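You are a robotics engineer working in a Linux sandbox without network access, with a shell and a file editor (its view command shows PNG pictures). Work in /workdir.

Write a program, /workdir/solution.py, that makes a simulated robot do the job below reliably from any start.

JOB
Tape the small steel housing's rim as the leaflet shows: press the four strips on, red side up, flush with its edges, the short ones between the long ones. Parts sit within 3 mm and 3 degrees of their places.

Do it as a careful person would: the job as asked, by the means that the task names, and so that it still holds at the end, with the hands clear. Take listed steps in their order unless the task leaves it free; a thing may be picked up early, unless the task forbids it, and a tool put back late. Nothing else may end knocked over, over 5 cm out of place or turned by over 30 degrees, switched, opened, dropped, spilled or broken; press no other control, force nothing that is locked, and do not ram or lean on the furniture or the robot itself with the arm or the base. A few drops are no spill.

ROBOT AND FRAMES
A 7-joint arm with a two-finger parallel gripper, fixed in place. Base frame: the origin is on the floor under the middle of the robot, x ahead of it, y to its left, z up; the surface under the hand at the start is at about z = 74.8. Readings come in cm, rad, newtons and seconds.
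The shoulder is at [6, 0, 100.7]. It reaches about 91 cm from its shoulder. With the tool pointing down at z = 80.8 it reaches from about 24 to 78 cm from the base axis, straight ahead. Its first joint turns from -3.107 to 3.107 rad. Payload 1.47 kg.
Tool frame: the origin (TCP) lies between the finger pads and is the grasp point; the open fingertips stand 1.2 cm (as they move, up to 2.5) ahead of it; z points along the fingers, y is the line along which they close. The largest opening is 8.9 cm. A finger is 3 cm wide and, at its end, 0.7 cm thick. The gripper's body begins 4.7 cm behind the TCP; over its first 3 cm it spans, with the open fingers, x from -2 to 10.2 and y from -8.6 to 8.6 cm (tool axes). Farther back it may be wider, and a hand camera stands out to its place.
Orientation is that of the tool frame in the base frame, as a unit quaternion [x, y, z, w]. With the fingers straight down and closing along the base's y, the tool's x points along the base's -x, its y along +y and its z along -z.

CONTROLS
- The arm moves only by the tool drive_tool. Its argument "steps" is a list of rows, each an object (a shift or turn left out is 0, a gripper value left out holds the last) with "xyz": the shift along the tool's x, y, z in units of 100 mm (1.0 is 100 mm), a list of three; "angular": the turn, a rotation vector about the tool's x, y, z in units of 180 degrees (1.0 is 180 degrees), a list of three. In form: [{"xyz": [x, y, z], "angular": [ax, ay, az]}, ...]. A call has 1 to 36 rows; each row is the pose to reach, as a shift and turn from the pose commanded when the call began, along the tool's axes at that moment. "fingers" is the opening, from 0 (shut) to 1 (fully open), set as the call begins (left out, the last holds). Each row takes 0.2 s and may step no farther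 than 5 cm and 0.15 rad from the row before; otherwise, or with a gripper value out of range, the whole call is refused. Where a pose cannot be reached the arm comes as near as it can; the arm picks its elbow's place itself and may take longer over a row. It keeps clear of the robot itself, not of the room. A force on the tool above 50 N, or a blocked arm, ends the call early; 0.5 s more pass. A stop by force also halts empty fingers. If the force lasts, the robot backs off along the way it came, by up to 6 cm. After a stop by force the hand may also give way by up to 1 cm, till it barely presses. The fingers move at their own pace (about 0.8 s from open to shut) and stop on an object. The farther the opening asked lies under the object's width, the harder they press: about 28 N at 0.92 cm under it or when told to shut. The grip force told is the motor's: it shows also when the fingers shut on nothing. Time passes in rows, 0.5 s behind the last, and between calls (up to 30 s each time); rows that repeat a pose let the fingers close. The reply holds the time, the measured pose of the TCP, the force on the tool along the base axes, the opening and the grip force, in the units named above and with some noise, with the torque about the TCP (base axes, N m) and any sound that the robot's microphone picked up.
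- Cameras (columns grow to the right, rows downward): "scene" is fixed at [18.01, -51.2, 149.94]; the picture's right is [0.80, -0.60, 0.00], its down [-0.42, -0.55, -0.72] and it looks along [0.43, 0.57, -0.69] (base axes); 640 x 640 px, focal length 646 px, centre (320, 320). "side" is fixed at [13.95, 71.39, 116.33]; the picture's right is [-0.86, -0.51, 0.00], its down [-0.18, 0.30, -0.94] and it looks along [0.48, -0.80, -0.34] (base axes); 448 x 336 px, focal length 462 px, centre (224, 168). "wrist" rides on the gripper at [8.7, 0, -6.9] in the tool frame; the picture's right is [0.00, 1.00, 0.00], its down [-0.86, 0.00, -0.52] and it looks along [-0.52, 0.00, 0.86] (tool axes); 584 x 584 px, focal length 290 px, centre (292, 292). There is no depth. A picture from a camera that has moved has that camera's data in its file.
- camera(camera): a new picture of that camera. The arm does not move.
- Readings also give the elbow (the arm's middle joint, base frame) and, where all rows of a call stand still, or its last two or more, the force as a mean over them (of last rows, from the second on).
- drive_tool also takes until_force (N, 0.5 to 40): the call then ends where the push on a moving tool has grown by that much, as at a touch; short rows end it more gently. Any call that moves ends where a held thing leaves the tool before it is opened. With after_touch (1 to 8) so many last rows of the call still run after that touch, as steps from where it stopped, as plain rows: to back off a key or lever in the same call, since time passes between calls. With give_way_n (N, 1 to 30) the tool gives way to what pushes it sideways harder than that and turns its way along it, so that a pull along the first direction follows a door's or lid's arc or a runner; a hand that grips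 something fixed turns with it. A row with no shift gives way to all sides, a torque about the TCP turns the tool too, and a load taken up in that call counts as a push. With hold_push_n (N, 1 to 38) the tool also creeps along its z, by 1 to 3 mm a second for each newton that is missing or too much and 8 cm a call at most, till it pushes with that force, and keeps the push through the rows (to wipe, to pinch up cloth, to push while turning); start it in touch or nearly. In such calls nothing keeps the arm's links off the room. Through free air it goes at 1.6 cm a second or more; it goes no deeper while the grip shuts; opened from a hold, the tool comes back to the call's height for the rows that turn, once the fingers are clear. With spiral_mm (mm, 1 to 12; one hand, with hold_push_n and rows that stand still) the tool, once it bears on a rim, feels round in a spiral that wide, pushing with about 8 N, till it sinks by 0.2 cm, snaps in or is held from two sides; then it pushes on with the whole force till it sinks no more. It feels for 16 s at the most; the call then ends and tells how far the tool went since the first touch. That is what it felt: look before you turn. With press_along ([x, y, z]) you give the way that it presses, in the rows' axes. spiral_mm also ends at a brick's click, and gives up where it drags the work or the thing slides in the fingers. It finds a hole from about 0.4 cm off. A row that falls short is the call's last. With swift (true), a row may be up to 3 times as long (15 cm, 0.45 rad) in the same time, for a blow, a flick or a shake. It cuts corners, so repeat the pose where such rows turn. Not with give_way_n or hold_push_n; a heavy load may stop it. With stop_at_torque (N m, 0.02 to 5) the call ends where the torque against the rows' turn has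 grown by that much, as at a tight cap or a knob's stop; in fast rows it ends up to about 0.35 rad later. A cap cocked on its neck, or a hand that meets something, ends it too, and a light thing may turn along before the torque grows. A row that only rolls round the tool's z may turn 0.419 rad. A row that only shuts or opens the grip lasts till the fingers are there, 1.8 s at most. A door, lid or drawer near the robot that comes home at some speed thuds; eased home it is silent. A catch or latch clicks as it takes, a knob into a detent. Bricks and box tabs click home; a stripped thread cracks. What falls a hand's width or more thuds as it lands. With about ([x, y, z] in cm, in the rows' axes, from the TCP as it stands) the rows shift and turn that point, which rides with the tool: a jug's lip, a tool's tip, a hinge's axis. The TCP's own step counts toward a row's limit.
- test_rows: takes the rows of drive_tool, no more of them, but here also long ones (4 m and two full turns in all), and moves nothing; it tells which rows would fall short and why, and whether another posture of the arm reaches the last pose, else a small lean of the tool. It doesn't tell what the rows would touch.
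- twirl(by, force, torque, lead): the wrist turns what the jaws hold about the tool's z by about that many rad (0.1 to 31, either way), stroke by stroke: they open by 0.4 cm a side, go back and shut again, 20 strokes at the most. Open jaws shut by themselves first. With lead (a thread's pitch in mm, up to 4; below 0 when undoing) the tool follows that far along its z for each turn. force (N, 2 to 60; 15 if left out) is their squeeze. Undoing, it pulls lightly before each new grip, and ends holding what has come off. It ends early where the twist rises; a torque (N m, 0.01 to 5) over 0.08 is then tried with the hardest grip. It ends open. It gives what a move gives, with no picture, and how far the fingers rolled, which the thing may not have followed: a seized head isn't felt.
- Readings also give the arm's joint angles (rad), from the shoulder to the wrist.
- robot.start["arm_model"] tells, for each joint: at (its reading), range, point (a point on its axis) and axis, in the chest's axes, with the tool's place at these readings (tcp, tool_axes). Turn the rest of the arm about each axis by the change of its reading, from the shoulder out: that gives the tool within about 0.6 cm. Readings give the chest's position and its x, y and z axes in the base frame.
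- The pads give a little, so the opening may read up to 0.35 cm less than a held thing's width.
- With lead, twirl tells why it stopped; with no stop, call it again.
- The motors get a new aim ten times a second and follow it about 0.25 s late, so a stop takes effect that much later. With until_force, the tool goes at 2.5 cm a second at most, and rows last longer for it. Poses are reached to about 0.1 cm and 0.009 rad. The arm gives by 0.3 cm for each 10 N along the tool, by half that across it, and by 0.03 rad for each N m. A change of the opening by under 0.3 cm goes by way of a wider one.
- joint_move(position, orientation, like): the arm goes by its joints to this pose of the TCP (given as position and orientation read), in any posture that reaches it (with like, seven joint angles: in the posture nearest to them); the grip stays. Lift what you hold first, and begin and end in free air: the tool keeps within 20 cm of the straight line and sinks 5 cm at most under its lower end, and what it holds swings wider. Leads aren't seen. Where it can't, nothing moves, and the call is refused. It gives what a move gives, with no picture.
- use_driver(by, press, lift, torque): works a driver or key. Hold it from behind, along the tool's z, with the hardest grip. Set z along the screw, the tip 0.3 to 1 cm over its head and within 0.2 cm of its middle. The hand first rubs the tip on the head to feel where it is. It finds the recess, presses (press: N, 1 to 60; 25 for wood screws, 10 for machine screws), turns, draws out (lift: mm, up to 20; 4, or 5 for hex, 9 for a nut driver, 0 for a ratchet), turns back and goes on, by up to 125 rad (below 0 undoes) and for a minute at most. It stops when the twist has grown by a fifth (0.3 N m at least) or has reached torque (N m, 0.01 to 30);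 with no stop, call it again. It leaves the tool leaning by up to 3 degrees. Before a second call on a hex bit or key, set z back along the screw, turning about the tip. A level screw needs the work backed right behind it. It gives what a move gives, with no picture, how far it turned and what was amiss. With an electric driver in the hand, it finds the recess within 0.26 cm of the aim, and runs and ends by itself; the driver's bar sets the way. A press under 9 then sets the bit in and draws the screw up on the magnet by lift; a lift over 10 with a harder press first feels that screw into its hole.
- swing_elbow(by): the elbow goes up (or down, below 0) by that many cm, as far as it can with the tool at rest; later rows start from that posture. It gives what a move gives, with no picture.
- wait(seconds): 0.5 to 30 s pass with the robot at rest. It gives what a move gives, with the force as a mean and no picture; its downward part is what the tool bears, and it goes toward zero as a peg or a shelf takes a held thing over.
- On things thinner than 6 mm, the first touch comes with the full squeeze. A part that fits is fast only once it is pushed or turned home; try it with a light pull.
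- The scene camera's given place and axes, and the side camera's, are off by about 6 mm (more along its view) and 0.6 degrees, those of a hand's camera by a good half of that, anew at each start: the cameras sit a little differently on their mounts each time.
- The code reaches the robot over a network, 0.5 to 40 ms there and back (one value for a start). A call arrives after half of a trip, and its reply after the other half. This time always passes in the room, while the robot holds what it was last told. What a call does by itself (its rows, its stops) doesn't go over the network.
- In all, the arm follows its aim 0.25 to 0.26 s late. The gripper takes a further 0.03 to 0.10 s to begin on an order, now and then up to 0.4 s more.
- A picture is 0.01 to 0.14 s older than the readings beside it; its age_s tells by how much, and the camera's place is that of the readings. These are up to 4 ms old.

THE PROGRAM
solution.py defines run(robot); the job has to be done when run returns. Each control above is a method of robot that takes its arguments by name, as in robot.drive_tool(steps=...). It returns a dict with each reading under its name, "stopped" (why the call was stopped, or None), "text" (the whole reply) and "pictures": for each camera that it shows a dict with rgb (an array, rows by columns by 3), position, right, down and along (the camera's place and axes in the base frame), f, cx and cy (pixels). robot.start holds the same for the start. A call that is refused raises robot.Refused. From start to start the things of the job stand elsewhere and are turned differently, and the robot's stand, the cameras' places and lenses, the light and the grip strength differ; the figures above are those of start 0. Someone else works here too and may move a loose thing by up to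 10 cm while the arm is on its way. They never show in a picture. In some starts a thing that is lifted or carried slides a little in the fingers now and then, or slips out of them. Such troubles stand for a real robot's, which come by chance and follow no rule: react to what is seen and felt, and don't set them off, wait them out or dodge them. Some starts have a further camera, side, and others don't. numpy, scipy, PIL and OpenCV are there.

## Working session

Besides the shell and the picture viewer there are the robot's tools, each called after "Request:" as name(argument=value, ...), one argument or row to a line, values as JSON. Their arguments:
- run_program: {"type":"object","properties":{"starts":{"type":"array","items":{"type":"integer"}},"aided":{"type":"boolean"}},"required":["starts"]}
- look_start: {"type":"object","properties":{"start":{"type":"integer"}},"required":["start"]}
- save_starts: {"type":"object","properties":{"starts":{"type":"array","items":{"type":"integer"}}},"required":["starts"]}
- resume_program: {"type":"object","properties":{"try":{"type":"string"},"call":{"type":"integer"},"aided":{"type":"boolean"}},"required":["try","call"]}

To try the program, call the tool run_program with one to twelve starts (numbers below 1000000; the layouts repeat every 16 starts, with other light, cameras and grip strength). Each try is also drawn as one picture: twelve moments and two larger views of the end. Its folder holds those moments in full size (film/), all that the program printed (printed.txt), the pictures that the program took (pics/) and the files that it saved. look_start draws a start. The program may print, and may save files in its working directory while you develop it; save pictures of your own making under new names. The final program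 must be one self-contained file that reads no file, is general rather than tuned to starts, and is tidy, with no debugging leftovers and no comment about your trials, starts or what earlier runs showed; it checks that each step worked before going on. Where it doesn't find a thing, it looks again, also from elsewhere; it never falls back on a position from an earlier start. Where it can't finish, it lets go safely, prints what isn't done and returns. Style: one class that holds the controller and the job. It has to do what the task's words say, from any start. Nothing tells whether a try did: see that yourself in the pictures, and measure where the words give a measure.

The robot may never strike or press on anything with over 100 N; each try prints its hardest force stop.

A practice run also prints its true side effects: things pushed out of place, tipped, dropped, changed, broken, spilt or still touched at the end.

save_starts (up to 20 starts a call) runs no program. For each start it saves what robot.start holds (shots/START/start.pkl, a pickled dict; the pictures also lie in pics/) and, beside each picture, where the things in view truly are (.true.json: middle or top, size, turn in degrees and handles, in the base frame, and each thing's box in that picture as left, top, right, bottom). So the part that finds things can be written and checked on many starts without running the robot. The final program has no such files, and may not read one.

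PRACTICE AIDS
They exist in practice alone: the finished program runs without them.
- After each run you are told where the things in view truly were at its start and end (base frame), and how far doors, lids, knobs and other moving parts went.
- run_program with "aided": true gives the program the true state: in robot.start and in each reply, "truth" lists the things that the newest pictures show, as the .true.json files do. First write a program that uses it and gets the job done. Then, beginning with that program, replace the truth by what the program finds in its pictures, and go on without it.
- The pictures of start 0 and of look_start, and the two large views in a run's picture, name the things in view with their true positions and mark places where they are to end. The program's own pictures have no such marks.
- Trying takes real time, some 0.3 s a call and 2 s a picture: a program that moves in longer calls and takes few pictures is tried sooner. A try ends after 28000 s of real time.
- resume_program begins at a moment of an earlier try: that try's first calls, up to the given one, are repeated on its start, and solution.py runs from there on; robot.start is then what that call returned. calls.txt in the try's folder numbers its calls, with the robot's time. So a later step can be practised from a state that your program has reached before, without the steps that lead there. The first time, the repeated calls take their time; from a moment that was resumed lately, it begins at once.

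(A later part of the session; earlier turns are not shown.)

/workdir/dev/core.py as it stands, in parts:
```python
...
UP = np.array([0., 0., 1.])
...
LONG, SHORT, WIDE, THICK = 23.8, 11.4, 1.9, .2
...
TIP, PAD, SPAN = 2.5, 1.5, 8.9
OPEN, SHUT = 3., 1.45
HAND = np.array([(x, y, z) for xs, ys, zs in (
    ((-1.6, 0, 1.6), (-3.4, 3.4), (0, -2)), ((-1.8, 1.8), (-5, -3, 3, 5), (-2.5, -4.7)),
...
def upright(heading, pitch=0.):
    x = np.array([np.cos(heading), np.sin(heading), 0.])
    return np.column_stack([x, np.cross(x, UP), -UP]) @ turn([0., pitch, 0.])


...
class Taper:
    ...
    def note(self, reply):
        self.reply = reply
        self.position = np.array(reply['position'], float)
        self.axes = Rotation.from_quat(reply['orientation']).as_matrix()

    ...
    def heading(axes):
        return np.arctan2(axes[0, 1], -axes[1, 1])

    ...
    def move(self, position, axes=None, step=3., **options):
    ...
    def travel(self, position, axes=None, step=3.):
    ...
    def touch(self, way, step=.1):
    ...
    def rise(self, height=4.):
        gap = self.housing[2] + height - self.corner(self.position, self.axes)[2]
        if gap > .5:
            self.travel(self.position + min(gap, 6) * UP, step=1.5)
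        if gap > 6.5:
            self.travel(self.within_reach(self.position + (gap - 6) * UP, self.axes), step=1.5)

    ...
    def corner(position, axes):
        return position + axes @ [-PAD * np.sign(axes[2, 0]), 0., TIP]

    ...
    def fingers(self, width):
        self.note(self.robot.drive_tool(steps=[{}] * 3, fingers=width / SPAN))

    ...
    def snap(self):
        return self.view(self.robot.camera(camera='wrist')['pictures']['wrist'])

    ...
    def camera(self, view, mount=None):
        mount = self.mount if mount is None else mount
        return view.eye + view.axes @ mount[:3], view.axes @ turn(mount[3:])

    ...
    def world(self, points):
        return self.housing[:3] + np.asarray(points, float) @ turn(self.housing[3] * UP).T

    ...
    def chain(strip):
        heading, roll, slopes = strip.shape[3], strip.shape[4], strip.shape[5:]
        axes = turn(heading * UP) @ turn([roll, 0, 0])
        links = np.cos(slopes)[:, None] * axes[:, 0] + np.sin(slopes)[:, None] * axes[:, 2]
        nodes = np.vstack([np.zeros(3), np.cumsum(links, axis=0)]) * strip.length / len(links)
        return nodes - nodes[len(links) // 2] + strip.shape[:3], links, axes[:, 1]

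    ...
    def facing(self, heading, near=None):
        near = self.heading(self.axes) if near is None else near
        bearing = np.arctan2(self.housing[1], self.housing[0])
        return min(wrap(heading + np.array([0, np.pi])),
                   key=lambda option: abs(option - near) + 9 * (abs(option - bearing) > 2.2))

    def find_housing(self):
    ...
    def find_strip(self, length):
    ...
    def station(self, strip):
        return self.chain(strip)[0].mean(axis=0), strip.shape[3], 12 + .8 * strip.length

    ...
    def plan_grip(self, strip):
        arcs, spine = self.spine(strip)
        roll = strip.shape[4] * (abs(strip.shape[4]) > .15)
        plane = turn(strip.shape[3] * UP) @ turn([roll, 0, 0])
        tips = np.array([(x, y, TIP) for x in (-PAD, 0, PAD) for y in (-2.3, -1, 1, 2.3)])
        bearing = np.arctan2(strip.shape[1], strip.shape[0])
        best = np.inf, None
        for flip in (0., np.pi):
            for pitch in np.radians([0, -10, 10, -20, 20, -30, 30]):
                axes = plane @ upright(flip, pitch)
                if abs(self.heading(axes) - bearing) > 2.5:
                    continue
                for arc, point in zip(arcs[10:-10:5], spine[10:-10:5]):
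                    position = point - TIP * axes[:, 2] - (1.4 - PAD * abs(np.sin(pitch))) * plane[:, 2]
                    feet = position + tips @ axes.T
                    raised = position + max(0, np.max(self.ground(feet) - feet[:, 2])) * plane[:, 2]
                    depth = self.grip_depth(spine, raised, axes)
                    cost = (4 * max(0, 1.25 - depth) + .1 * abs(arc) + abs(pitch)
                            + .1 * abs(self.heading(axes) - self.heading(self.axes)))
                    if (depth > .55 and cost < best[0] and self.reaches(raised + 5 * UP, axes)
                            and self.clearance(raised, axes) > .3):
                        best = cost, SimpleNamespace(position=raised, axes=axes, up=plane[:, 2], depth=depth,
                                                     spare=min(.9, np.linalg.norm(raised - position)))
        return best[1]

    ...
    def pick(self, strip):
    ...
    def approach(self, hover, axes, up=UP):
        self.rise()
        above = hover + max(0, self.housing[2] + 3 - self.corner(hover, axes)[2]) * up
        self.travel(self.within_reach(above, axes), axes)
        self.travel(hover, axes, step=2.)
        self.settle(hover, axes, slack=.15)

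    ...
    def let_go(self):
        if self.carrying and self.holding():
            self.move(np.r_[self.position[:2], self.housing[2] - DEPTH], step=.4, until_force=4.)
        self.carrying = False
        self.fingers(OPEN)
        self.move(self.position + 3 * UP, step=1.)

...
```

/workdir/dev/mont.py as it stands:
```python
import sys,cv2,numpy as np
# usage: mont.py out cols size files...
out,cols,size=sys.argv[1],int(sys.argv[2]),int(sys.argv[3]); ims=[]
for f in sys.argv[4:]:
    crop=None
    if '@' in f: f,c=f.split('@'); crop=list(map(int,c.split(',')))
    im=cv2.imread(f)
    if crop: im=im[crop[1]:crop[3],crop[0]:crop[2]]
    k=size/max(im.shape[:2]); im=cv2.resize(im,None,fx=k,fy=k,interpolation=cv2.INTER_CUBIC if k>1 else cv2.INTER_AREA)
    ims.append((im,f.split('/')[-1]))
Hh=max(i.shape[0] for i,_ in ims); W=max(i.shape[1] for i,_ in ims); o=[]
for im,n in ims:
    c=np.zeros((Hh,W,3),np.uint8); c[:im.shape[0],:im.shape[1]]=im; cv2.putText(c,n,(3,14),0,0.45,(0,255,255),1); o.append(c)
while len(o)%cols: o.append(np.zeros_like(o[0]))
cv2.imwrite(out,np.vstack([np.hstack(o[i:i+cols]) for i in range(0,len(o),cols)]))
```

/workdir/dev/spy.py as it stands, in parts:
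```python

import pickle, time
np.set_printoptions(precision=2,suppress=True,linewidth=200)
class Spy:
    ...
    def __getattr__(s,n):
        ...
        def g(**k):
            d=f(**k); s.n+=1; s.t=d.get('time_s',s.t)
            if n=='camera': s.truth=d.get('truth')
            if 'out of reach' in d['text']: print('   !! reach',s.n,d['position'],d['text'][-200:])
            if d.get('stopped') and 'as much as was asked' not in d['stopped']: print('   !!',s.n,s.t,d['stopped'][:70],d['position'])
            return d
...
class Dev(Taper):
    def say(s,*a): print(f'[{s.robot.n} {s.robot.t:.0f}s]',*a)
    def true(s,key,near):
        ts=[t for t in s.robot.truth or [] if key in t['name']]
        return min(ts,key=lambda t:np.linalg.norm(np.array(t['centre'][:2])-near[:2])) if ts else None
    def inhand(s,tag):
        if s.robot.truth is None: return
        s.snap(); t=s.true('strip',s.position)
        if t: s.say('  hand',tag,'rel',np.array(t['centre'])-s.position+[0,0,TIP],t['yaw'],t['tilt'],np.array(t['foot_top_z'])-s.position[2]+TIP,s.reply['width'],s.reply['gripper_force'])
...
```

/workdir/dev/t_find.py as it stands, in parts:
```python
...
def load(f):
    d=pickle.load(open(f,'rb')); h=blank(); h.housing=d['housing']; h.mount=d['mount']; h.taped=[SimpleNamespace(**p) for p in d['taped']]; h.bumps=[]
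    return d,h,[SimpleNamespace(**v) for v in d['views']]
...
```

```bash
cd /workdir; for d in runs/024_start9 runs/025_start*; do grep -A4 "DROP" $d/printed.txt | grep -v "82.2, 82.4\]\|77.9, 78.2\]" | sed "s|^|${d:9} |" | cut -c1-120; done; sed -n 1,40p runs/025_start2/printed.txt | grep -n "50 N" ; sed -n 138,146p runs/025_start2/calls.txt | cut -c1-250
```

```text
start9 [188 282s] DROP at [-16.62 -16.1    6.37] holding False
start9 [189 282s]      short [ -9.61 -15.83  -8.09] -91.0 0 [74.0, 74.2]
start0 [243 360s] DROP at [ -7.33 -15.89   6.5 ] holding False
start0 [244 360s]      short [  0.14 -15.96  -8.08] -89.0 0 [74.0, 74.2]
start1 [32 62s] DROP at [-31.8    1.76  12.32] holding False
start1 [33 62s]      long  [-29.77   1.66  -4.38] -92.0 5 [74.8, 80.8]
start1 [33 62s]      long  [-28.17   7.55  -4.48] -90.0 7 [74.8, 80.7]
start1 --
start1 [51 94s] DROP at [ -8.45 -15.95  15.64] holding False
start1 [52 94s]      long  [-17.4  -15.16  -8.08] -95.0 0 [74.0, 74.2]
start1 [52 94s]      long  [-28.17   7.55  -4.48] -90.0 7 [74.8, 80.7]
start10 [109 169s] DROP at [-25.04   5.55  15.15] holding False
start10 [110 169s]      long  [-24.85   6.28  -5.97] -90.0 32 [74.0, 78.5]
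start14 [32 64s] DROP at [-31.82   1.65  12.49] holding False
start14 [33 64s]      long  [-31.82   1.67  -5.2 ] -90.0 26 [74.8, 79.3]
start14 [33 64s]      long  [-28.2    7.56  -4.5 ] -90.0 7 [74.8, 80.7]
start14 --
start14 [121 188s] DROP at [-25.86   7.61   1.09] holding False
start14 [122 188s]      long  [-28.4    7.56  -4.4 ] -90.0 4 [74.8, 80.8]
start14 --
start14 [213 315s] DROP at [ -8.22 -16.18   6.27] holding False
start14 [214 315s]      short [ -0.97 -15.92  -8.1 ] -91.0 0 [74.0, 74.2]
start21 [35 69s] DROP at [-18.33 -15.95  15.17] holding False
start21 [36 69s]      long  [-25.13 -16.2   -8.1 ] -92.0 0 [74.0, 74.2]
start21 [36 69s]      long  [-28.12   7.38  -4.5 ] -90.0 7 [74.8, 80.7]
start5 [35 69s] DROP at [ -7.74 -15.76  15.54] holding False
start5 [36 69s]      long  [-16.3  -15.73  -8.09] -91.0 1 [74.0, 74.3]
start5 [36 69s]      long  [-28.28   7.52  -4.49] -90.0 7 [74.8, 80.7]
start5 --
start5 [73 120s] DROP at [-13.01   7.05  15.5 ] holding False
start5 [74 120s]      long  [-16.3  -15.73  -8.09] -91.0 1 [74.0, 74.3]
start5 [74 120s]      long  [-23.98   7.44  -5.69] -90.0 24 [74.8, 78.2]
start7 [36 69s] DROP at [-12.18 -16.05  14.99] holding False
start7 [37 69s]      long  [-17.96 -15.85  -7.98] -90.0 0 [74.0, 74.3]
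start7 [37 69s]      long  [-28.06   7.55  -4.48] -90.0 7 [74.8, 80.7]
20:   !! 143 207.6 stopped in row 1: the force on the tool passed its limit at 50 N (the  [69.3, -5.36, 84.88]
138 202.1 s drive_tool
139 203.1 s drive_tool
140 204.2 s drive_tool
141 205.5 s drive_tool
142 206.9 s drive_tool
143 207.6 s drive_tool
144 209.1 s drive_tool
145 210.6 s drive_tool
146 211.6 s drive_tool
```

```bash
cd /workdir; for d in runs/024_start9 runs/025_start*; do echo "== ${d:9}"; grep -h "picked\|hand lifted\|hand over\|hand low\|DROP" $d/printed.txt | python -c "
import sys,re
o=''
for l in sys.stdin:
    if 'picked' in l:
        print(o) if o else 0; o=re.search(r'depth \[(.*?)\]',l).group(1)+' : '
    elif 'DROP' in l: o+=' DROP'
    else: o+=' |'+re.findall(r'\[(.*?)\]',l)[-1]
print(o)"; done
```

```text
== start9
0.49 1.93 :  |-8.64  2.46 |-8.7  2.5 |-0.28  2.42
1.82 0.47 :  |-8.66  2.44 |-8.69  2.41 |-0.19  2.41
1.41 1.43 :  |-0.12  1.08 DROP
== start0
0.37 1.8  :  |-8.69  2.41 |-8.67  2.43 |-0.3  2.2
1.72 0.41 :  |-8.72  2.48 |-8.69  2.41 |-0.23  2.47
1.52 1.52 :  |1.34 1.64 |0.12 1.12 |0.08 1.08
1.43 1.41 :  |1.18 1.48 DROP
== start1
0.34 1.62 :  DROP
0.32 1.77 :  |-8.55  2.45 DROP
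1.87 0.43 :  |-8.66  2.44 |-8.61  2.49 |-0.22  2.48
1.26 1.32 :  |1.17 1.37 |0.05 1.05 |0.09 1.09
1.42 0.94 :  |0.79 1.09 |-0.17  1.93 |-0.09  1.91
== start10
0.53 1.9  :  |-8.67  2.43 |-8.56  2.44 |-0.24  2.46
1.73 0.33 :  DROP
2.   0.39 :  |-6.02  2.28 |-6.62  1.68 |-0.54  1.66
1.4  1.43 :  |1.16 1.46 |0.65 1.35 |0.05 1.15
1.45 1.47 :  |1.39 1.59 |0.72 1.52 |0.7 1.5
== start14
0.35 1.64 :  DROP
0.31 1.71 :  |-9.25  1.55 |-9.11  1.49 |-0.27  1.53
1.86 0.45 :  DROP
1.96 0.45 :  |-8.59  2.41 |-8.53  2.27 |-0.25  2.25
1.42 1.44 :  |0.32 1.32 DROP
1.35 1.33 :  |-0.24  0.86 |-0.57  0.53 |-0.24  0.56
== start15
0.4  1.77 :  |-8.6  2.4 |-8.56  2.44 |-0.18  2.42
1.63 0.43 :  |-8.69  2.51 |-8.64  2.46 |-0.29  2.41
1.46 1.46 :  |1.26 1.56 |1.31 1.51 |1.23 1.53
1.55 1.53 :  |1.27 1.57 |1.3 1.6 |1.29 1.59
== start2
0.33 1.58 :  |-8.67  2.43 |-8.7  2.5 |-0.26  2.44
1.95 0.55 :  |-8.71  2.39 |-8.62  2.48 |-0.3  2.4
1.44 1.44 :  |1.28 1.48 |1.15 1.55 |1.2 1.5
== start21
0.51 1.8  :  |-8.74  2.46 DROP
1.83 0.5  :  |-8.63  2.47 |-8.53  2.47 |-0.22  2.48
1.22 1.24 :  |1.06 1.36 |-0.31  0.69 |-0.16  0.74
1.42 0.9  :  |1.01 1.31 |0.05 2.05 |0.05 2.15
== start3
0.35 1.69 :  |-8.62  2.48 |-8.59  2.41 |-0.3  2.4
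1.81 0.4  :  |-8.63  2.47 |-8.56  2.44 |-0.23  2.47
1.42 1.42 :  |1.35 1.55 |1.3 1.6 |1.33 1.63
1.23 0.73 :  |0.81 1.01 |0.64 1.04 |0.65 1.05
== start4
0.37 1.69 :  |-8.63  2.47 |-8.63  2.47 |-0.18  2.42
1.83 0.44 :  |-8.61  2.49 |-8.68  2.42 |-0.22  2.48
1.47 1.48 :  |1.24 1.54 |1.3 1.6 |1.28 1.58
1.25 1.28 :  |1.03 1.33 |1.03 1.43 |0.4 1.2
== start5
0.44 1.88 :  |-8.7  2.4 DROP
1.84 0.48 :  |-8.63  2.47 DROP
1.77 0.6  :  |-5.85  2.05 |-6.93  1.57 |-0.62  1.48
1.35 1.35 :  |1.13 1.43 |1.14 1.44 |1.14 1.44
1.32 0.79 :  |-1.31  0.69 |-0.66  0.44 |-0.16  0.44
== start6
0.3  1.54 :  |-8.65  2.45 |-8.64  2.46 |-0.2  2.4
1.83 0.46 :  |-8.72  2.48 |-8.58  2.52 |-0.22  2.48
1.42 1.42 :  |1.24 1.54 |1.28 1.58 |1.29 1.59
1.18 1.2  :  |1.03 1.23 |1.04 1.24 |0.96 1.26
== start7
0.37 1.66 :  |-8.68  2.52 DROP
1.79 0.39 :  |-8.7  2.5 |-8.63  2.47 |-0.22  2.38
1.29 1.29 :  |1.11 1.41 |1.1 1.4 |1.17 1.47
1.23 1.24 :  |1.  1.3 |0.94 1.34 |0.95 1.35
```

```bash
cd /workdir; python - <<'E'
s=open('dev/spy.py').read()
s=s.replace("import pickle, time\n","import pickle, time, builtins\ndef log(*a): builtins.print(*a,file=open('log.txt','a'))\n")
s=s.replace("print('   !!","log('   !!").replace("def say(s,*a): print(","def say(s,*a): log(")
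s=s.replace("            if 'out of reach'","            open('replies.txt','a').write(f'--- {s.n} {n} {str(k)[:150]}\\n'+d['text']+'\\n')\n            if 'out of reach'")
s=s.replace("and 'as much as was asked' not in d['stopped']","and 'as much as was asked' not in d['stopped'] and 'row 2: the held' not in d['stopped']")
open('dev/spy.py','w').write(s)
s=open('dev/core.py').read()
s=s.replace("(1.4 - PAD * abs(np.sin(pitch)))","(DEEP - PAD * abs(np.sin(pitch)))").replace("4 * max(0, 1.25 - depth)","4 * max(0, DEEP - .15 - depth)").replace("OPEN, SHUT = 3., 1.45\n","OPEN, SHUT, DEEP = 3., 1.45, 1.4\n")
open('dev/core.py','w').write(s)
E
cat > dev/e20.py <<'E'
DEEP=3.0
def run(robot):
    h=Dev(Spy(robot)); h.fingers(OPEN); h.find_housing()
    try:
        hold=h.pick(h.find_strip(LONG)); h.rise(18); h.inhand('up')
        z=h.position[2]
        for u,v in((-28,-16),(-14,-16),(0,-16),(0,-7),(0,-16),(-14,-16),(-28,-16),(-14,-16),(0,-16)):
            h.travel(np.r_[h.world([u,v,0])[:2],z],step=2.); h.inhand(f'{u} {v}')
    except RuntimeError as e: h.let_go()
E
cat dev/core.py dev/spy.py dev/e20.py > solution.py
```

```text
(no output)
```

Request:
run_program(
  starts=[1,5,7,14,21,10],
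  aided=true,
)

```text
start 1: the program ran to its end; ended at 96 s after 52 calls; force stops 0; side effects: none; picture: runs/026_start1/film.png
truly, at the start (base frame, cm): long foam tape strip middle [63.9, 20.1, 77.7], turned -90.0 degrees; long foam tape strip middle [69.9, 18.5, 77.7], turned -90.0 degrees; short foam tape strip middle [63.8, -32.5, 78.1], turned -91.0 degrees; short foam tape strip middle [69.8, -32.9, 78.1], turned -89.0 degrees
truly, at the end (base frame, cm): long foam tape strip middle [46.4, 7.1, 76.4], turned 83.0 degrees; long foam tape strip middle [69.9, 18.5, 77.7], turned -90.0 degrees; short foam tape strip middle [63.8, -32.5, 78.1], turned -91.0 degrees; short foam tape strip middle [69.8, -32.9, 78.1], turned -89.0 degrees; small steel housing middle [62.3, -9.7, 78.7], turned -90.0 degrees

start 5: the program ran to its end; ended at 94 s after 50 calls; force stops 0; side effects: none; picture: runs/026_start5/film.png
truly, at the start (base frame, cm): long foam tape strip middle [63.9, 20.1, 77.7], turned -90.0 degrees; long foam tape strip middle [69.9, 18.5, 77.7], turned -90.0 degrees; short foam tape strip middle [63.8, -32.5, 78.1], turned -91.0 degrees; short foam tape strip middle [69.8, -32.9, 78.1], turned -88.0 degrees; small steel housing middle [62.3, -9.7, 78.7], turned -90.0 degrees
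truly, at the end (base frame, cm): long foam tape strip middle [50.5, 26.0, 74.3], turned -82.0 degrees; long foam tape strip middle [69.9, 18.5, 77.7], turned -90.0 degrees; short foam tape strip middle [63.8, -32.5, 78.1], turned -91.0 degrees; short foam tape strip middle [69.8, -32.9, 78.1], turned -88.0 degrees; small steel housing middle [62.3, -9.7, 78.7], turned -90.0 degrees

start 7: the program ran to its end; ended at 97 s after 53 calls; force stops 0; side effects: none; picture: runs/026_start7/film.png
truly, at the start (base frame, cm): long foam tape strip middle [58.9, 20.1, 77.7], turned -90.0 degrees; long foam tape strip middle [64.9, 18.5, 77.7], turned -90.0 degrees; short foam tape strip middle [58.8, -32.5, 78.1], turned -91.0 degrees; short foam tape strip middle [64.8, -32.9, 78.1], turned -88.0 degrees; small steel housing middle [57.3, -9.7, 78.7], turned -90.0 degrees; taping leaflet middle [89.0, -17.2, 87.3], turned -93.0 degrees
truly, at the end (base frame, cm): long foam tape strip middle [40.8, 8.7, 74.3], turned -88.0 degrees; long foam tape strip middle [64.9, 18.5, 77.7], turned -90.0 degrees; short foam tape strip middle [58.8, -32.5, 78.1], turned -91.0 degrees; short foam tape strip middle [64.8, -32.9, 78.1], turned -88.0 degrees; small steel housing middle [57.3, -9.7, 78.7], turned -90.0 degrees

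start 14: the program ran to its end; ended at 86 s after 51 calls; force stops 0; side effects: rim long is still touched; picture: runs/026_start14/film.png
truly, at the start (base frame, cm): long foam tape strip middle [63.9, 30.1, 77.7], turned -90.0 degrees; long foam tape strip middle [69.9, 28.5, 77.7], turned -90.0 degrees; short foam tape strip middle [63.8, -22.5, 78.1], turned -91.0 degrees; short foam tape strip middle [69.8, -22.9, 78.1], turned -88.0 degrees; small steel housing middle [62.3, 0.3, 78.7], turned -90.0 degrees
truly, at the end (base frame, cm): long foam tape strip middle [46.5, 1.0, 96.6], turned -90.0 degrees; long foam tape strip middle [69.9, 28.5, 77.7], turned -90.0 degrees; short foam tape strip middle [63.8, -22.5, 78.1], turned -91.0 degrees; short foam tape strip middle [69.8, -22.9, 78.1], turned -88.0 degrees; small steel housing middle [62.3, 0.3, 78.7], turned -90.0 degrees; taping leaflet middle [84.8, -6.9, 87.3], turned -89.0 degrees

start 21: the program ran to its end; ended at 110 s after 66 calls; force stops 0; side effects: rim long is still touched; picture: runs/026_start21/film.png
truly, at the start (base frame, cm): long foam tape strip middle [63.9, 20.1, 77.7], turned -90.0 degrees; long foam tape strip middle [69.9, 18.5, 77.7], turned -90.0 degrees; short foam tape strip middle [63.8, -32.5, 78.1], turned -91.0 degrees; short foam tape strip middle [69.8, -32.9, 78.1], turned -88.0 degrees; small steel housing middle [62.3, -9.7, 78.7], turned -90.0 degrees
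truly, at the end (base frame, cm): long foam tape strip middle [45.4, -11.1, 93.0], turned -151.0 degrees; long foam tape strip middle [69.9, 18.5, 77.7], turned -90.0 degrees; short foam tape strip middle [63.8, -32.5, 78.1], turned -91.0 degrees; short foam tape strip middle [69.8, -32.9, 78.1], turned -88.0 degrees; small steel housing middle [62.3, -9.7, 78.7], turned -90.0 degrees

start 10: the program ran to its end; ended at 108 s after 64 calls; force stops 0; side effects: rim long is still touched; picture: runs/026_start10/film.png
truly, at the start (base frame, cm): long foam tape strip middle [63.9, 30.1, 77.7], turned -90.0 degrees; long foam tape strip middle [69.9, 28.5, 77.7], turned -90.0 degrees; short foam tape strip middle [63.8, -22.5, 78.1], turned -91.0 degrees; short foam tape strip middle [69.8, -22.9, 78.1], turned -89.0 degrees
truly, at the end (base frame, cm): long foam tape strip middle [46.2, -1.0, 93.9], turned -89.0 degrees; long foam tape strip middle [69.9, 28.5, 77.7], turned -90.0 degrees; short foam tape strip middle [63.8, -22.5, 78.1], turned -91.0 degrees; short foam tape strip middle [69.8, -22.9, 78.1], turned -89.0 degrees; small steel housing middle [62.3, 0.3, 78.7], turned -90.0 degrees
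```

```bash
cd /workdir; for d in runs/026*; do echo $d; grep "picked\|hand\|DROP\|!!" $d/log.txt | cut -c1-130; done
```

```text
runs/026_start1
[43 83s] picked arcs [ 8.5 11.8] depth [2.2  3.72] pitch 0.0 head 90.0 1.83 13.6
[46 87s]   hand up rel [ 0.22 -0.78 -7.  ] 14.0 90 [-18.   4.] 1.83 13.4
[48 90s]   hand -28 -16 rel [ 0.26 -0.96 -6.99] -55.0 88 [-17.99   4.01] 1.83 13.6
   !! 49 92.8 stopped in row 8: the held thing left the tool; the commanded pose is  [46.34, 4.42, 102.81]
[49 93s] DROP at [-14.13 -16.02  20.63] holding False
runs/026_start10
[43 83s] picked arcs [ 7.8 11.2] depth [2.15 3.77] pitch -0.0 head 89.0 1.85 12.5
[46 88s]   hand up rel [-0.01 -1.69 -6.22] -89.0 84 [-17.02   4.68] 1.88 12.0
[48 90s]   hand -28 -16 rel [ 0.02 -1.52 -6.17] -89.0 85 [-17.07   4.63] 1.88 12.0
[50 93s]   hand -14 -16 rel [-0.03 -1.09 -6.19] -77.0 89 [-17.09   4.61] 1.88 12.1
[52 95s]   hand 0 -16 rel [ 0.01 -1.5  -6.26] -89.0 85 [-17.06   4.64] 1.88 12.3
[54 97s]   hand 0 -7 rel [-0.03 -1.64 -6.19] -89.0 84 [-16.99   4.61] 1.88 12.1
[56 99s]   hand 0 -16 rel [ 0.01 -1.59 -6.18] -89.0 84 [-16.98   4.62] 1.88 11.5
[58 101s]   hand -14 -16 rel [-0.03 -2.32 -6.07] -90.0 79 [-16.87   4.63] 1.88 12.2
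[60 103s]   hand -28 -16 rel [-0.03 -1.7  -6.15] -89.0 83 [-17.05   4.65] 1.88 12.2
[62 106s]   hand -14 -16 rel [-0.01 -1.25 -6.22] -89.0 87 [-17.12   4.58] 1.88 11.5
[64 108s]   hand 0 -16 rel [-0.03 -1.37 -6.25] -89.0 86 [-17.05   4.55] 1.88 12.4
runs/026_start14
[30 61s] picked arcs [2.9 6.5] depth [1.2  3.25] pitch 0.0 head 89.0 1.87 16.8
[33 66s]   hand up rel [ 0.    0.03 -3.32] -90.0 65 [-12.52   5.78] 1.87 16.0
[35 69s]   hand -28 -16 rel [ 0.05  0.51 -3.46] -90.0 68 [-12.66   5.84] 1.87 16.9
[37 71s]   hand -14 -16 rel [ 0.02  0.67 -3.45] -90.0 69 [-12.75   5.75] 1.87 16.7
[39 73s]   hand 0 -16 rel [ 0.06  1.   -3.51] -90.0 71 [-12.81   5.79] 1.87 16.6
[41 75s]   hand 0 -7 rel [-0.03  0.53 -3.45] -90.0 68 [-12.65   5.85] 1.87 16.2
[43 77s]   hand 0 -16 rel [ 0.05  0.46 -3.45] -90.0 68 [-12.65   5.85] 1.87 16.7
[45 79s]   hand -14 -16 rel [ 0.07  0.07 -3.35] -90.0 65 [-12.55   5.85] 1.87 17.0
[47 81s]   hand -28 -16 rel [ 0.01  0.2  -3.33] -90.0 66 [-12.53   5.77] 1.87 16.9
[49 83s]   hand -14 -16 rel [ 0.04  0.87 -3.44] -90.0 70 [-12.74   5.86] 1.87 16.5
[51 86s]   hand 0 -16 rel [ 0.04  0.67 -3.45] -90.0 69 [-12.75   5.85] 1.87 16.5
runs/026_start21
[45 84s] picked arcs [ 8.  11.3] depth [2.08 3.72] pitch -0.0 head 89.0 1.84 10.6
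[48 90s]   hand up rel [-0.05 -1.41 -7.34] -100.0 90 [-18.34   3.56] 1.87 13.4
[50 93s]   hand -28 -16 rel [ 0.  -1.8 -7.4] -92.0 85 [-18.3   3.6] 1.87 13.4
[52 95s]   hand -14 -16 rel [-0.09 -1.47 -7.36] -93.0 88 [-18.36   3.54] 1.87 13.7
[54 97s]   hand 0 -16 rel [-0.07 -1.47 -7.41] -94.0 88 [-18.41   3.59] 1.87 14.0
[56 99s]   hand 0 -7 rel [-0.92 -2.21 -7.26] -128.0 83 [-18.46   3.84] 1.87 13.8
[58 101s]   hand 0 -16 rel [-0.98 -2.03 -7.34] -135.0 85 [-18.44   3.86] 1.87 12.8
[60 103s]   hand -14 -16 rel [-0.86 -2.31 -7.34] -125.0 83 [-18.44   3.86] 1.87 12.8
[62 106s]   hand -28 -16 rel [-0.9  -2.39 -7.32] -123.0 82 [-18.42   3.78] 1.87 13.1
[64 108s]   hand -14 -16 rel [-1.01 -1.61 -7.4 ] -152.0 87 [-18.5   3.8] 1.87 12.5
[66 110s]   hand 0 -16 rel [-1.01 -1.65 -7.32] -149.0 87 [-18.52   3.78] 1.87 13.5
runs/026_start5
[43 83s] picked arcs [ 8.1 11.4] depth [2.18 3.75] pitch -0.0 head 89.0 1.85 13.3
[46 88s]   hand up rel [ 0.   -1.76 -6.37] -93.0 83 [-16.67   3.93] 1.85 13.6
   !! 47 90.9 stopped in row 12: the held thing left the tool; the commanded pose is [46.48, 18.03, 102.55]
[47 91s] DROP at [-27.74 -15.86  20.36] holding False
runs/026_start7
[44 83s] picked arcs [ 8.1 11.4] depth [2.3  3.83] pitch 0.0 head 90.0 1.82 10.0
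[47 88s]   hand up rel [ 0.26 -2.11 -6.24] -74.0 83 [-16.44   4.06] 1.82 10.3
[49 91s]   hand -28 -16 rel [ 0.26 -1.85 -6.21] -69.0 85 [-16.41   4.09] 1.82 10.4
   !! 50 93.8 stopped in row 8: the held thing left the tool; the commanded pose is  [41.3, 4.45, 102.72]
[50 94s] DROP at [-13.99 -16.08  20.55] holding False
```

```bash
cd /workdir; cat dev/e16.py; grep -n "def " dev/lib.py | head -40; ls runs | tr '\n' ' '; cat runs/019*/printed.txt runs/020*/printed.txt | cut -c1-200 | tail -50
```

```text
def st(h,near,key):
    h.cam('wrist'); ts=h.things(key)
    return min(ts,key=lambda t:np.linalg.norm(np.array(t['centre'][:2])-near[:2])) if ts else None
def tip(h): return h.p+h.R[:,2]*2.5
def L(h,key):
    t=st(h,tip(h),key); d=h.last
    if t is None: return 'none'
    return f"[z{h.p[2]:.2f} {t['centre']} {t['foot_top_z']} y{t['yaw']} t{t['tilt']} w{d['width']} g{d['gripper_force']} F{d.get('mean force',d['force'])}]"
def pose(g,yaw,pitch,hgt):
    R=down(yaw)@Rot.from_rotvec([0,np.radians(pitch),0]).as_matrix()
    c=R@np.array([1.5*np.sign(-R[2,0]) if pitch else 0,0,2.5])
    return np.array([g[0],g[1],74+hgt])-c,R
def shove(h,tag):
    t=st(h,tip(h),'short'); g=np.array(t['centre']); p,R=pose(g+[-0.3,0,0],90,15,0.6)
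    h.go(p+[0,0,2],R); h.grip(3.0); h.go(p,hold=1); h.go(p-[0,0,1.5],step=.1,until_force=3)
    h.go(h.cp+[0.0,0,0],hold=2); h.go(h.cp+[-0.9,0,0],step=.1,hold=3); print(tag,'shove from',g,L(h,'short')); h.go(h.cp+[.5,0,0]); h.go(h.cp+[0,0,3])
def pinch(h,tag,pitch,op,up,off=1.4):
    t=st(h,tip(h),'short'); g=np.array(t['centre']); p,R=pose(g+[0,off,0],t['yaw']+180 if t['yaw']<0 else t['yaw'],pitch,0.6)
    h.go(p+[0,0,2],R); h.grip(2.6); h.go(p,hold=1); h.go(p-[0,0,1.5],step=.1,until_force=3)
    h.go(h.cp+[0,0,up],hold=3); z=(h.p[2],h.last['mean force'][2]); h.grip(op,5); a=(h.p[2],h.last['mean force'][2],h.last['width'],h.last['gripper_force'])
    d=h.go(h.cp+[0,0,1.5],step=.1,until_force=4); print(tag,pitch,op,up,z,a,d['stopped'],L(h,'short'))
    if not d['stopped']: h.go(p-[0,0,.45],step=.2)
    h.grip(3); h.go(h.cp+[0,0,3])
def run(robot):
    h=H(robot)
    h.jm([50,-10,95],down(90),like=[0,0.2,0,1.8,0,1.2,-1.57])
    c=[t for t in (h.cam('wrist'),h.things('housing'))[1]][0]['centre']
    for k,(dx,dy) in enumerate(((1.5,-22.8),(7.5,-23.2))):
        g=np.array([c[0]+dx,c[1]+dy,78.1]); h.go([g[0],g[1],90],down(90)); h.grip(3); h.go([g[0],g[1],79.6],step=1); h.grip(1.0,4); h.go(h.cp+[0,0,6]); h.go([42-k*7,-15,85]); h.go([42-k*7,-15,(77.0,86)[k]],step=1)
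        h.grip(3); h.go(h.cp+[0,0,4]); shove(h,'fallen'); h.upd(robot.wait(seconds=20)); shove(h,'waited')
        for i in range(3):
            pinch(h,'pinch',(15,30)[k],(1.7,1.5,1.0)[i],0.07)
        shove(h,'after')
        h.go(h.cp+[0,0,10])
4:def down(yaw, lean=(0,0,0)):
9:    def __init__(s,robot):
11:    def upd(s,d):
16:    def p(s): return np.array(s.last['position'],float)
18:    def R(s): return Rot.from_quat(s.last['orientation']).as_matrix()
19:    def path(s,poses,**kw):
28:    def go(s,p=None,R=None,step=3.0,astep=0.12,hold=0,**kw):
38:    def jm(s,p,R,**kw):
42:    def err(s): return np.r_[s.p-s.cp,np.degrees(Rot.from_matrix(s.R@s.cR.T).as_rotvec())]
43:    def grip(s,w,n=3):
45:    def cam(s,c,name=None):
51:    def say(s,tag=''):
53:    def things(s,key=''):
55:    def tsay(s,key='strip'):
002_start7 003_start0 004_start0 005_start0 006_start0 007_start0 008_start0 009_start0 010_start0 011_start0 012_start0 012_start1 012_start10 012_start4 012_start7 012_start9 013_start0 013_start1 013_start4 014_start0 014_start11 014_start12 014_start13 014_start4 014_start7 014_start8 015_start8 016_start8 017_start8 018_start8 019_start8 020_start0 020_start14 020_start2 020_start21 020_start23 020_start28 020_start35 020_start9 021_start14 022_start0 022_start21 022_start23 022_start28 022_start35 022_start42 022_start9 023_start8 024_start9 025_start0 025_start1 025_start10 025_start14 025_start15 025_start2 025_start21 025_start3 025_start4 025_start5 025_start6 025_start7 026_start1 026_start10 026_start14 026_start21 026_start5 026_start7     ~~~~~~~~~^^^^^^^^^^^^^^^^^^^^^^^^^^^^^^^^^^^
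  File "solution.py", line 43, in note
    self.position = np.array(reply['position'], float)
                             ~~~~~^^^^^^^^^^^^
KeyError: 'position'
Traceback (most recent call last):
  File "solution.py", line 120, in run
    h.home(np.array([50.,0,105]),0.); h.snap(); T=h.reply['truth']+robot.start['truth']
                                      ~~~~~~^^
  File "solution.py", line 100, in snap
    self.note(self.robot.camera(camera='wrist'))
    ~~~~~~~~~^^^^^^^^^^^^^^^^^^^^^^^^^^^^^^^^^^^
  File "solution.py", line 43, in note
    self.position = np.array(reply['position'], float)
                             ~~~~~^^^^^^^^^^^^
KeyError: 'position'
Traceback (most recent call last):
  File "solution.py", line 120, in run
    h.home(np.array([50.,0,105]),0.); h.snap(); T=h.reply['truth']+robot.start['truth']
                                      ~~~~~~^^
  File "solution.py", line 100, in snap
    self.note(self.robot.camera(camera='wrist'))
    ~~~~~~~~~^^^^^^^^^^^^^^^^^^^^^^^^^^^^^^^^^^^
  File "solution.py", line 43, in note
    self.position = np.array(reply['position'], float)
                             ~~~~~^^^^^^^^^^^^
KeyError: 'position'
Traceback (most recent call last):
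  File "solution.py", line 120, in run
    h.home(np.array([50.,0,105]),0.); h.snap(); T=h.reply['truth']+robot.start['truth']
                                      ~~~~~~^^
  File "solution.py", line 100, in snap
    self.note(self.robot.camera(camera='wrist'))
    ~~~~~~~~~^^^^^^^^^^^^^^^^^^^^^^^^^^^^^^^^^^^
  File "solution.py", line 43, in note
    self.position = np.array(reply['position'], float)
                             ~~~~~^^^^^^^^^^^^
KeyError: 'position'
```

```bash
cd /workdir; cat >> dev/spy.py <<'E'
def resumed(robot,f,cls=None):
    h=(cls or Dev)(Spy(robot)); d=pickle.load(open('/workdir/runs/'+f,'rb')); h.housing=d['housing']; h.mount=d['mount']; h.taped=[SimpleNamespace(**p) for p in d['taped']]
    h.spot=d['spot']; return h
E
cat > dev/e21.py <<'E'
class X(Dev):
    def st(s,tag):
        s.snap(); t=s.true('strip',s.position); s.say(tag,'corner',s.corner(s.position,s.axes),t['centre'],t['yaw'],t['tilt'],t['foot_top_z'],'w',s.reply['width'],s.reply['gripper_force'],'F',s.reply.get('mean force',s.reply['force']))
    def ruck(s,strip,pitch=.26,slack=None):
        nodes=s.chain(strip)[0]; 
        head=s.facing(strip.shape[3]); x=upright(head)[:,0]
        if (nodes[-1]-nodes[0])@x<0: nodes=nodes[::-1]
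        way=x; axes=upright(head,pitch)
        if axes[2,0]<0: axes=upright(head,-pitch)
        off=s.corner(np.zeros(3),axes)
        pin=nodes[0]+1.3*way-THICK*UP
        s.fingers(OPEN); s.approach(pin+1.5*UP-off,axes); s.touch(-2.5*UP,step=.15); s.st('touch')
        s.move(s.position+.07*UP); s.st('eased'); s.fingers(1.5); s.st('pinched')
        p0=s.position.copy(); n=round(strip.length/3); seg=strip.length/n
        ell=(n-1)*seg-1.3-.8
        for k in np.linspace(0,1,5)[1:]:
            s.move(p0+k*ell*(.29*way+.71*UP),axes,step=.3); s.st(f'lift {k}')
        s.robot.camera(camera='scene')
        ell+=.8; d=slack or 2.5*2.0**2/ell
        # swing down
        for a in np.linspace(.75,0,6)[1:]:
            s.move(p0+ell*way+(ell-d)*(-np.cos(a)*way+np.sin(a)*UP)+.3*UP,axes,step=.3); s.st(f'down {a:.2f}')
        s.touch(-1*UP); s.st('landed'); s.note(s.robot.drive_tool(steps=[{}]*4,hold_push_n=8.)); s.st('pushed')
        s.fingers(OPEN); s.st('open'); s.move(s.position+4*UP); s.st('up'); s.note(s.robot.wait(seconds=10)); s.st('later'); s.robot.camera(camera='scene')
def run(robot):
    h=resumed(robot,FILE,X); h.fingers(OPEN); h.hints[L].append((h.spot,h.heading(h.axes),32.))
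    strip=h.find_strip(L); h.ruck(strip); h.hints[L].append(h.station(strip)); strip=h.find_strip(L)
    hold=h.pick(strip)
    for i in range(6): h.move(h.position+.7*UP,step=.2); h.st('pull')
    h.rise(10); h.st('up')
E
(cat dev/core.py dev/spy.py dev/e21.py; echo "FILE='024_start9/f_197.pkl'; L=SHORT") > solution.py
```

```text
(no output)
```

Request:
resume_program(
  try="024_start9",
  call=189,
  aided=true,
)

```text
start 9: the program crashed; ended at 336 s after 56 calls; force stops 0; side effects: none; picture: runs/027_start9/film.png
truly, at the start (base frame, cm): long foam tape strip middle [63.9, 15.1, 77.7], turned -90.0 degrees; long foam tape strip middle [69.9, 13.5, 77.7], turned -90.0 degrees; short foam tape strip middle [63.8, -37.5, 78.1], turned -91.0 degrees; short foam tape strip middle [69.8, -37.9, 78.1], turned -89.0 degrees; small steel housing middle [62.3, -14.7, 78.7], turned -90.0 degrees
truly, at the end (base frame, cm): long foam tape strip middle [55.3, -14.6, 82.3], turned -91.0 degrees; long foam tape strip middle [69.3, -14.5, 82.3], turned -90.0 degrees; short foam tape strip middle [46.3, -4.9, 74.1], turned -91.0 degrees; short foam tape strip middle [69.8, -37.9, 78.1], turned -89.0 degrees; small steel housing middle [62.4, -14.6, 78.7], turned -90.0 degrees
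Traceback (most recent call last):
  File "solution.py", line 837, in run
    hold=h.pick(strip)
  File "solution.py", line 782, in pick
    h=Taper.pick(s,strip); s.say('picked arcs',h.arcs[[0,-1]],'depth',TIP-h.points[[0,-1],2],'pitch',np.degrees(h.pitch).round(0),'head',np.degrees(s.heading(s.axes)).round(0),s.reply['width'],s.reply['gripper_force']); return h
  File "solution.py", line 586, in pick
    return self.peel(strip)
           ~~~~~~~~~^^^^^^^
  File "solution.py", line 615, in peel
    raise LookupError('it lies flat')
LookupError: it lies flat
```

```bash
cd /workdir; cut -c1-190 runs/027_start9/log.txt; grep -A16 -m1 "^--- 1[0-9] drive" runs/027_start9/replies.txt | cut -c1-160
```

```text
[7 283s] find at [-16.62 -16.1   -5.  ] [(11.4, 1.0, 1.0)]
[7 283s] strip [ -9.72 -16.11  -7.96] [89. -0.  1. -1.  0. -1.]
[13 294s] touch corner [46.18 -9.21 74.01] [46.3, -4.9, 74.1] -91.0 0 [74.0, 74.2] w 2.97 0.0 F [-1.0, 0.0, 0.4]
[15 295s] eased corner [46.2  -9.19 74.1 ] [46.3, -4.9, 74.1] -91.0 0 [74.0, 74.2] w 2.97 0.0 F [0.4, 0.7, -0.9]
[17 296s] pinched corner [46.18 -9.18 74.07] [46.3, -4.9, 74.1] -91.0 0 [74.0, 74.2] w 1.9 9.8 F [-1.3, -0.38, -0.22]
[19 298s] lift 0.25 corner [46.15 -8.87 75.26] [46.3, -4.8, 74.7] -91.0 0 [74.0, 75.5] w 1.9 10.1 F [0.0, -2.4, 0.5]
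[21 300s] lift 0.5 corner [46.18 -8.12 76.31] [46.3, -4.4, 75.3] -91.0 8 [74.0, 76.6] w 1.9 9.5 F [-1.4, 0.5, 0.6]
[23 302s] lift 0.75 corner [46.19 -7.79 77.54] [46.3, -4.2, 75.9] -91.0 44 [74.0, 77.8] w 1.9 9.6 F [-0.6, -0.5, -0.2]
[25 303s] lift 1.0 corner [46.27 -7.27 78.69] [46.3, -3.9, 76.5] -91.0 54 [74.0, 78.9] w 1.9 9.5 F [-2.3, 0.5, -0.2]
[28 305s] down 0.60 corner [46.24 -6.85 77.68] [46.3, -3.7, 75.9] -91.0 32 [74.0, 77.9] w 1.9 9.7 F [0.0, -0.2, -0.4]
[30 306s] down 0.45 corner [46.23 -7.17 76.95] [46.3, -3.9, 75.6] -91.0 12 [74.0, 77.2] w 1.9 8.8 F [2.0, -0.4, 0.2]
[32 308s] down 0.30 corner [46.21 -7.59 76.16] [46.3, -4.1, 75.2] -91.0 0 [74.0, 76.4] w 1.9 9.4 F [1.6, -2.0, 1.8]
[34 310s] down 0.15 corner [46.19 -8.17 75.65] [46.3, -4.4, 75.0] -91.0 0 [74.0, 76.0] w 1.9 10.0 F [-4.3, -7.5, 10.8]
[36 311s] down 0.00 corner [46.16 -7.63 74.17] [46.3, -4.9, 74.1] -91.0 0 [74.0, 74.3] w 1.52 1.8 F [-3.4, -4.2, 8.1]
[39 313s] landed corner [46.15 -7.45 74.2 ] [46.3, -4.9, 74.1] -91.0 0 [74.0, 74.3] w 1.47 0.0 F [-0.8, 0.7, 0.9]
[41 315s] pushed corner [46.19 -7.44 74.17] [46.3, -4.9, 74.1] -91.0 0 [74.0, 74.3] w 1.56 1.9 F [-3.41, -1.34, 7.51]
[43 317s] open corner [46.17 -7.45 74.2 ] [46.3, -4.9, 74.1] -91.0 0 [74.0, 74.3] w 2.97 0.2 F [-0.34, 0.19, 0.33]
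[45 318s] up corner [46.19 -7.23 77.74] [46.3, -4.9, 74.1] -91.0 0 [74.0, 74.3] w 2.97 0.0 F [-0.3, 0.1, 0.3]
[47 328s] later corner [46.2  -7.24 77.72] [46.3, -4.9, 74.1] -91.0 0 [74.0, 74.3] w 2.97 0.0 F [0.05, -0.06, 0.03]
[56 336s] find at [ -9.72 -16.11  -7.96] [(11.4, 1.0, 1.0)]
[56 336s] strip [ -9.81 -16.05  -8.01] [89.  1. -3.  0. -0. -0.]
--- 10 drive_tool {'steps': [{'xyz': [-0.0496429136582474, -0.00036686019129433085, 0.18776892182035176], 'angular': [-7.824553005084858e-05, 0.0002175051950254
time_s: 289.5
position: [46.17, -8.49, 78.23]
orientation: [0.709, 0.693, 0.093, -0.094]
force: [0.0, -0.5, 0.0]
moment: [-0.03, -0.01, 0.01]
width: 2.97
gripper_force: 0.1
joint angles: [-0.675, 0.216, 0.37, 2.395, 0.293, 0.646, -2.101]
elbow: [16.02, -5.4, 128.46]
joints allow a turn about the tool's z of: [5.236, -1.92]
chest position: [0.0, -0.01, 100.7]
chest axes: [[1.0, 0.0, 0.0], [0.0, 1.0, 0.0], [0.0, 0.0, 1.0]]
--- 11 drive_tool {'steps': [{'xyz': [-0.0038536654347267885, 6.459084185944967e-05, 0.014191830978378703], 'angular': [0.0, 0.0, 0.0]}, {'xyz': [-0.00770733086
time_s: 292.6
position: [46.18, -8.4, 76.81]
orientation: [0.709, 0.693, 0.093, -0.093]
```

```bash
cd /workdir; ls runs/027_start9/pics | tr '\n' ' '; ls runs/027_start9/film | tr '\n' ' '
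```

```text
222_scene.json 222_scene.png 225_wrist.json 225_wrist.png 227_wrist.json 227_wrist.png 229_wrist.json 229_wrist.png 236_wrist.json 236_wrist.png 238_wrist.json 238_wrist.png 240_wrist.json 240_wrist.png 242_wrist.json 242_wrist.png 244_wrist.json 244_wrist.png 246_wrist.json 246_wrist.png 248_wrist.json 248_wrist.png 249_scene.json 249_scene.png 251_wrist.json 251_wrist.png 253_wrist.json 253_wrist.png 255_wrist.json 255_wrist.png 257_wrist.json 257_wrist.png 259_wrist.json 259_wrist.png 262_wrist.json 262_wrist.png 264_wrist.json 264_wrist.png 266_wrist.json 266_wrist.png 268_wrist.json 268_wrist.png 271_wrist.json 271_wrist.png 272_scene.json 272_scene.png 276_wrist.json 276_wrist.png 278_wrist.json 278_wrist.png 280_wrist.json 280_wrist.png 00_0s.png 01_24s.png 02_50s.png 03_71s.png 04_95s.png 05_111s.png 06_140s.png 07_170s.png 08_210s.png 09_247s.png 10_303s.png 11_336s.png 
```

```bash
cd /workdir/runs/027_start9/pics; python ../../../dev/mont.py /tmp/m.png 5 330 $(for n in 240 242 244 246 248 251 253 255 257 259; do echo ${n}_wrist.png@142,100,442,440; done); python ../../../dev/mont.py /tmp/m2.png 2 640 249_scene.png 272_scene.png;  cat 248_wrist.json | head -c 600
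```

```text
{"position": [46.5, 0.16, 90.43], "right": [0.9997, -0.0225, -0.0046], "down": [-0.0203, -0.9599, 0.2797], "along": [-0.0107, -0.2796, -0.9601], "f": 290.0, "cx": 292.0, "cy": 292.0, "age_s": 0.052}
```

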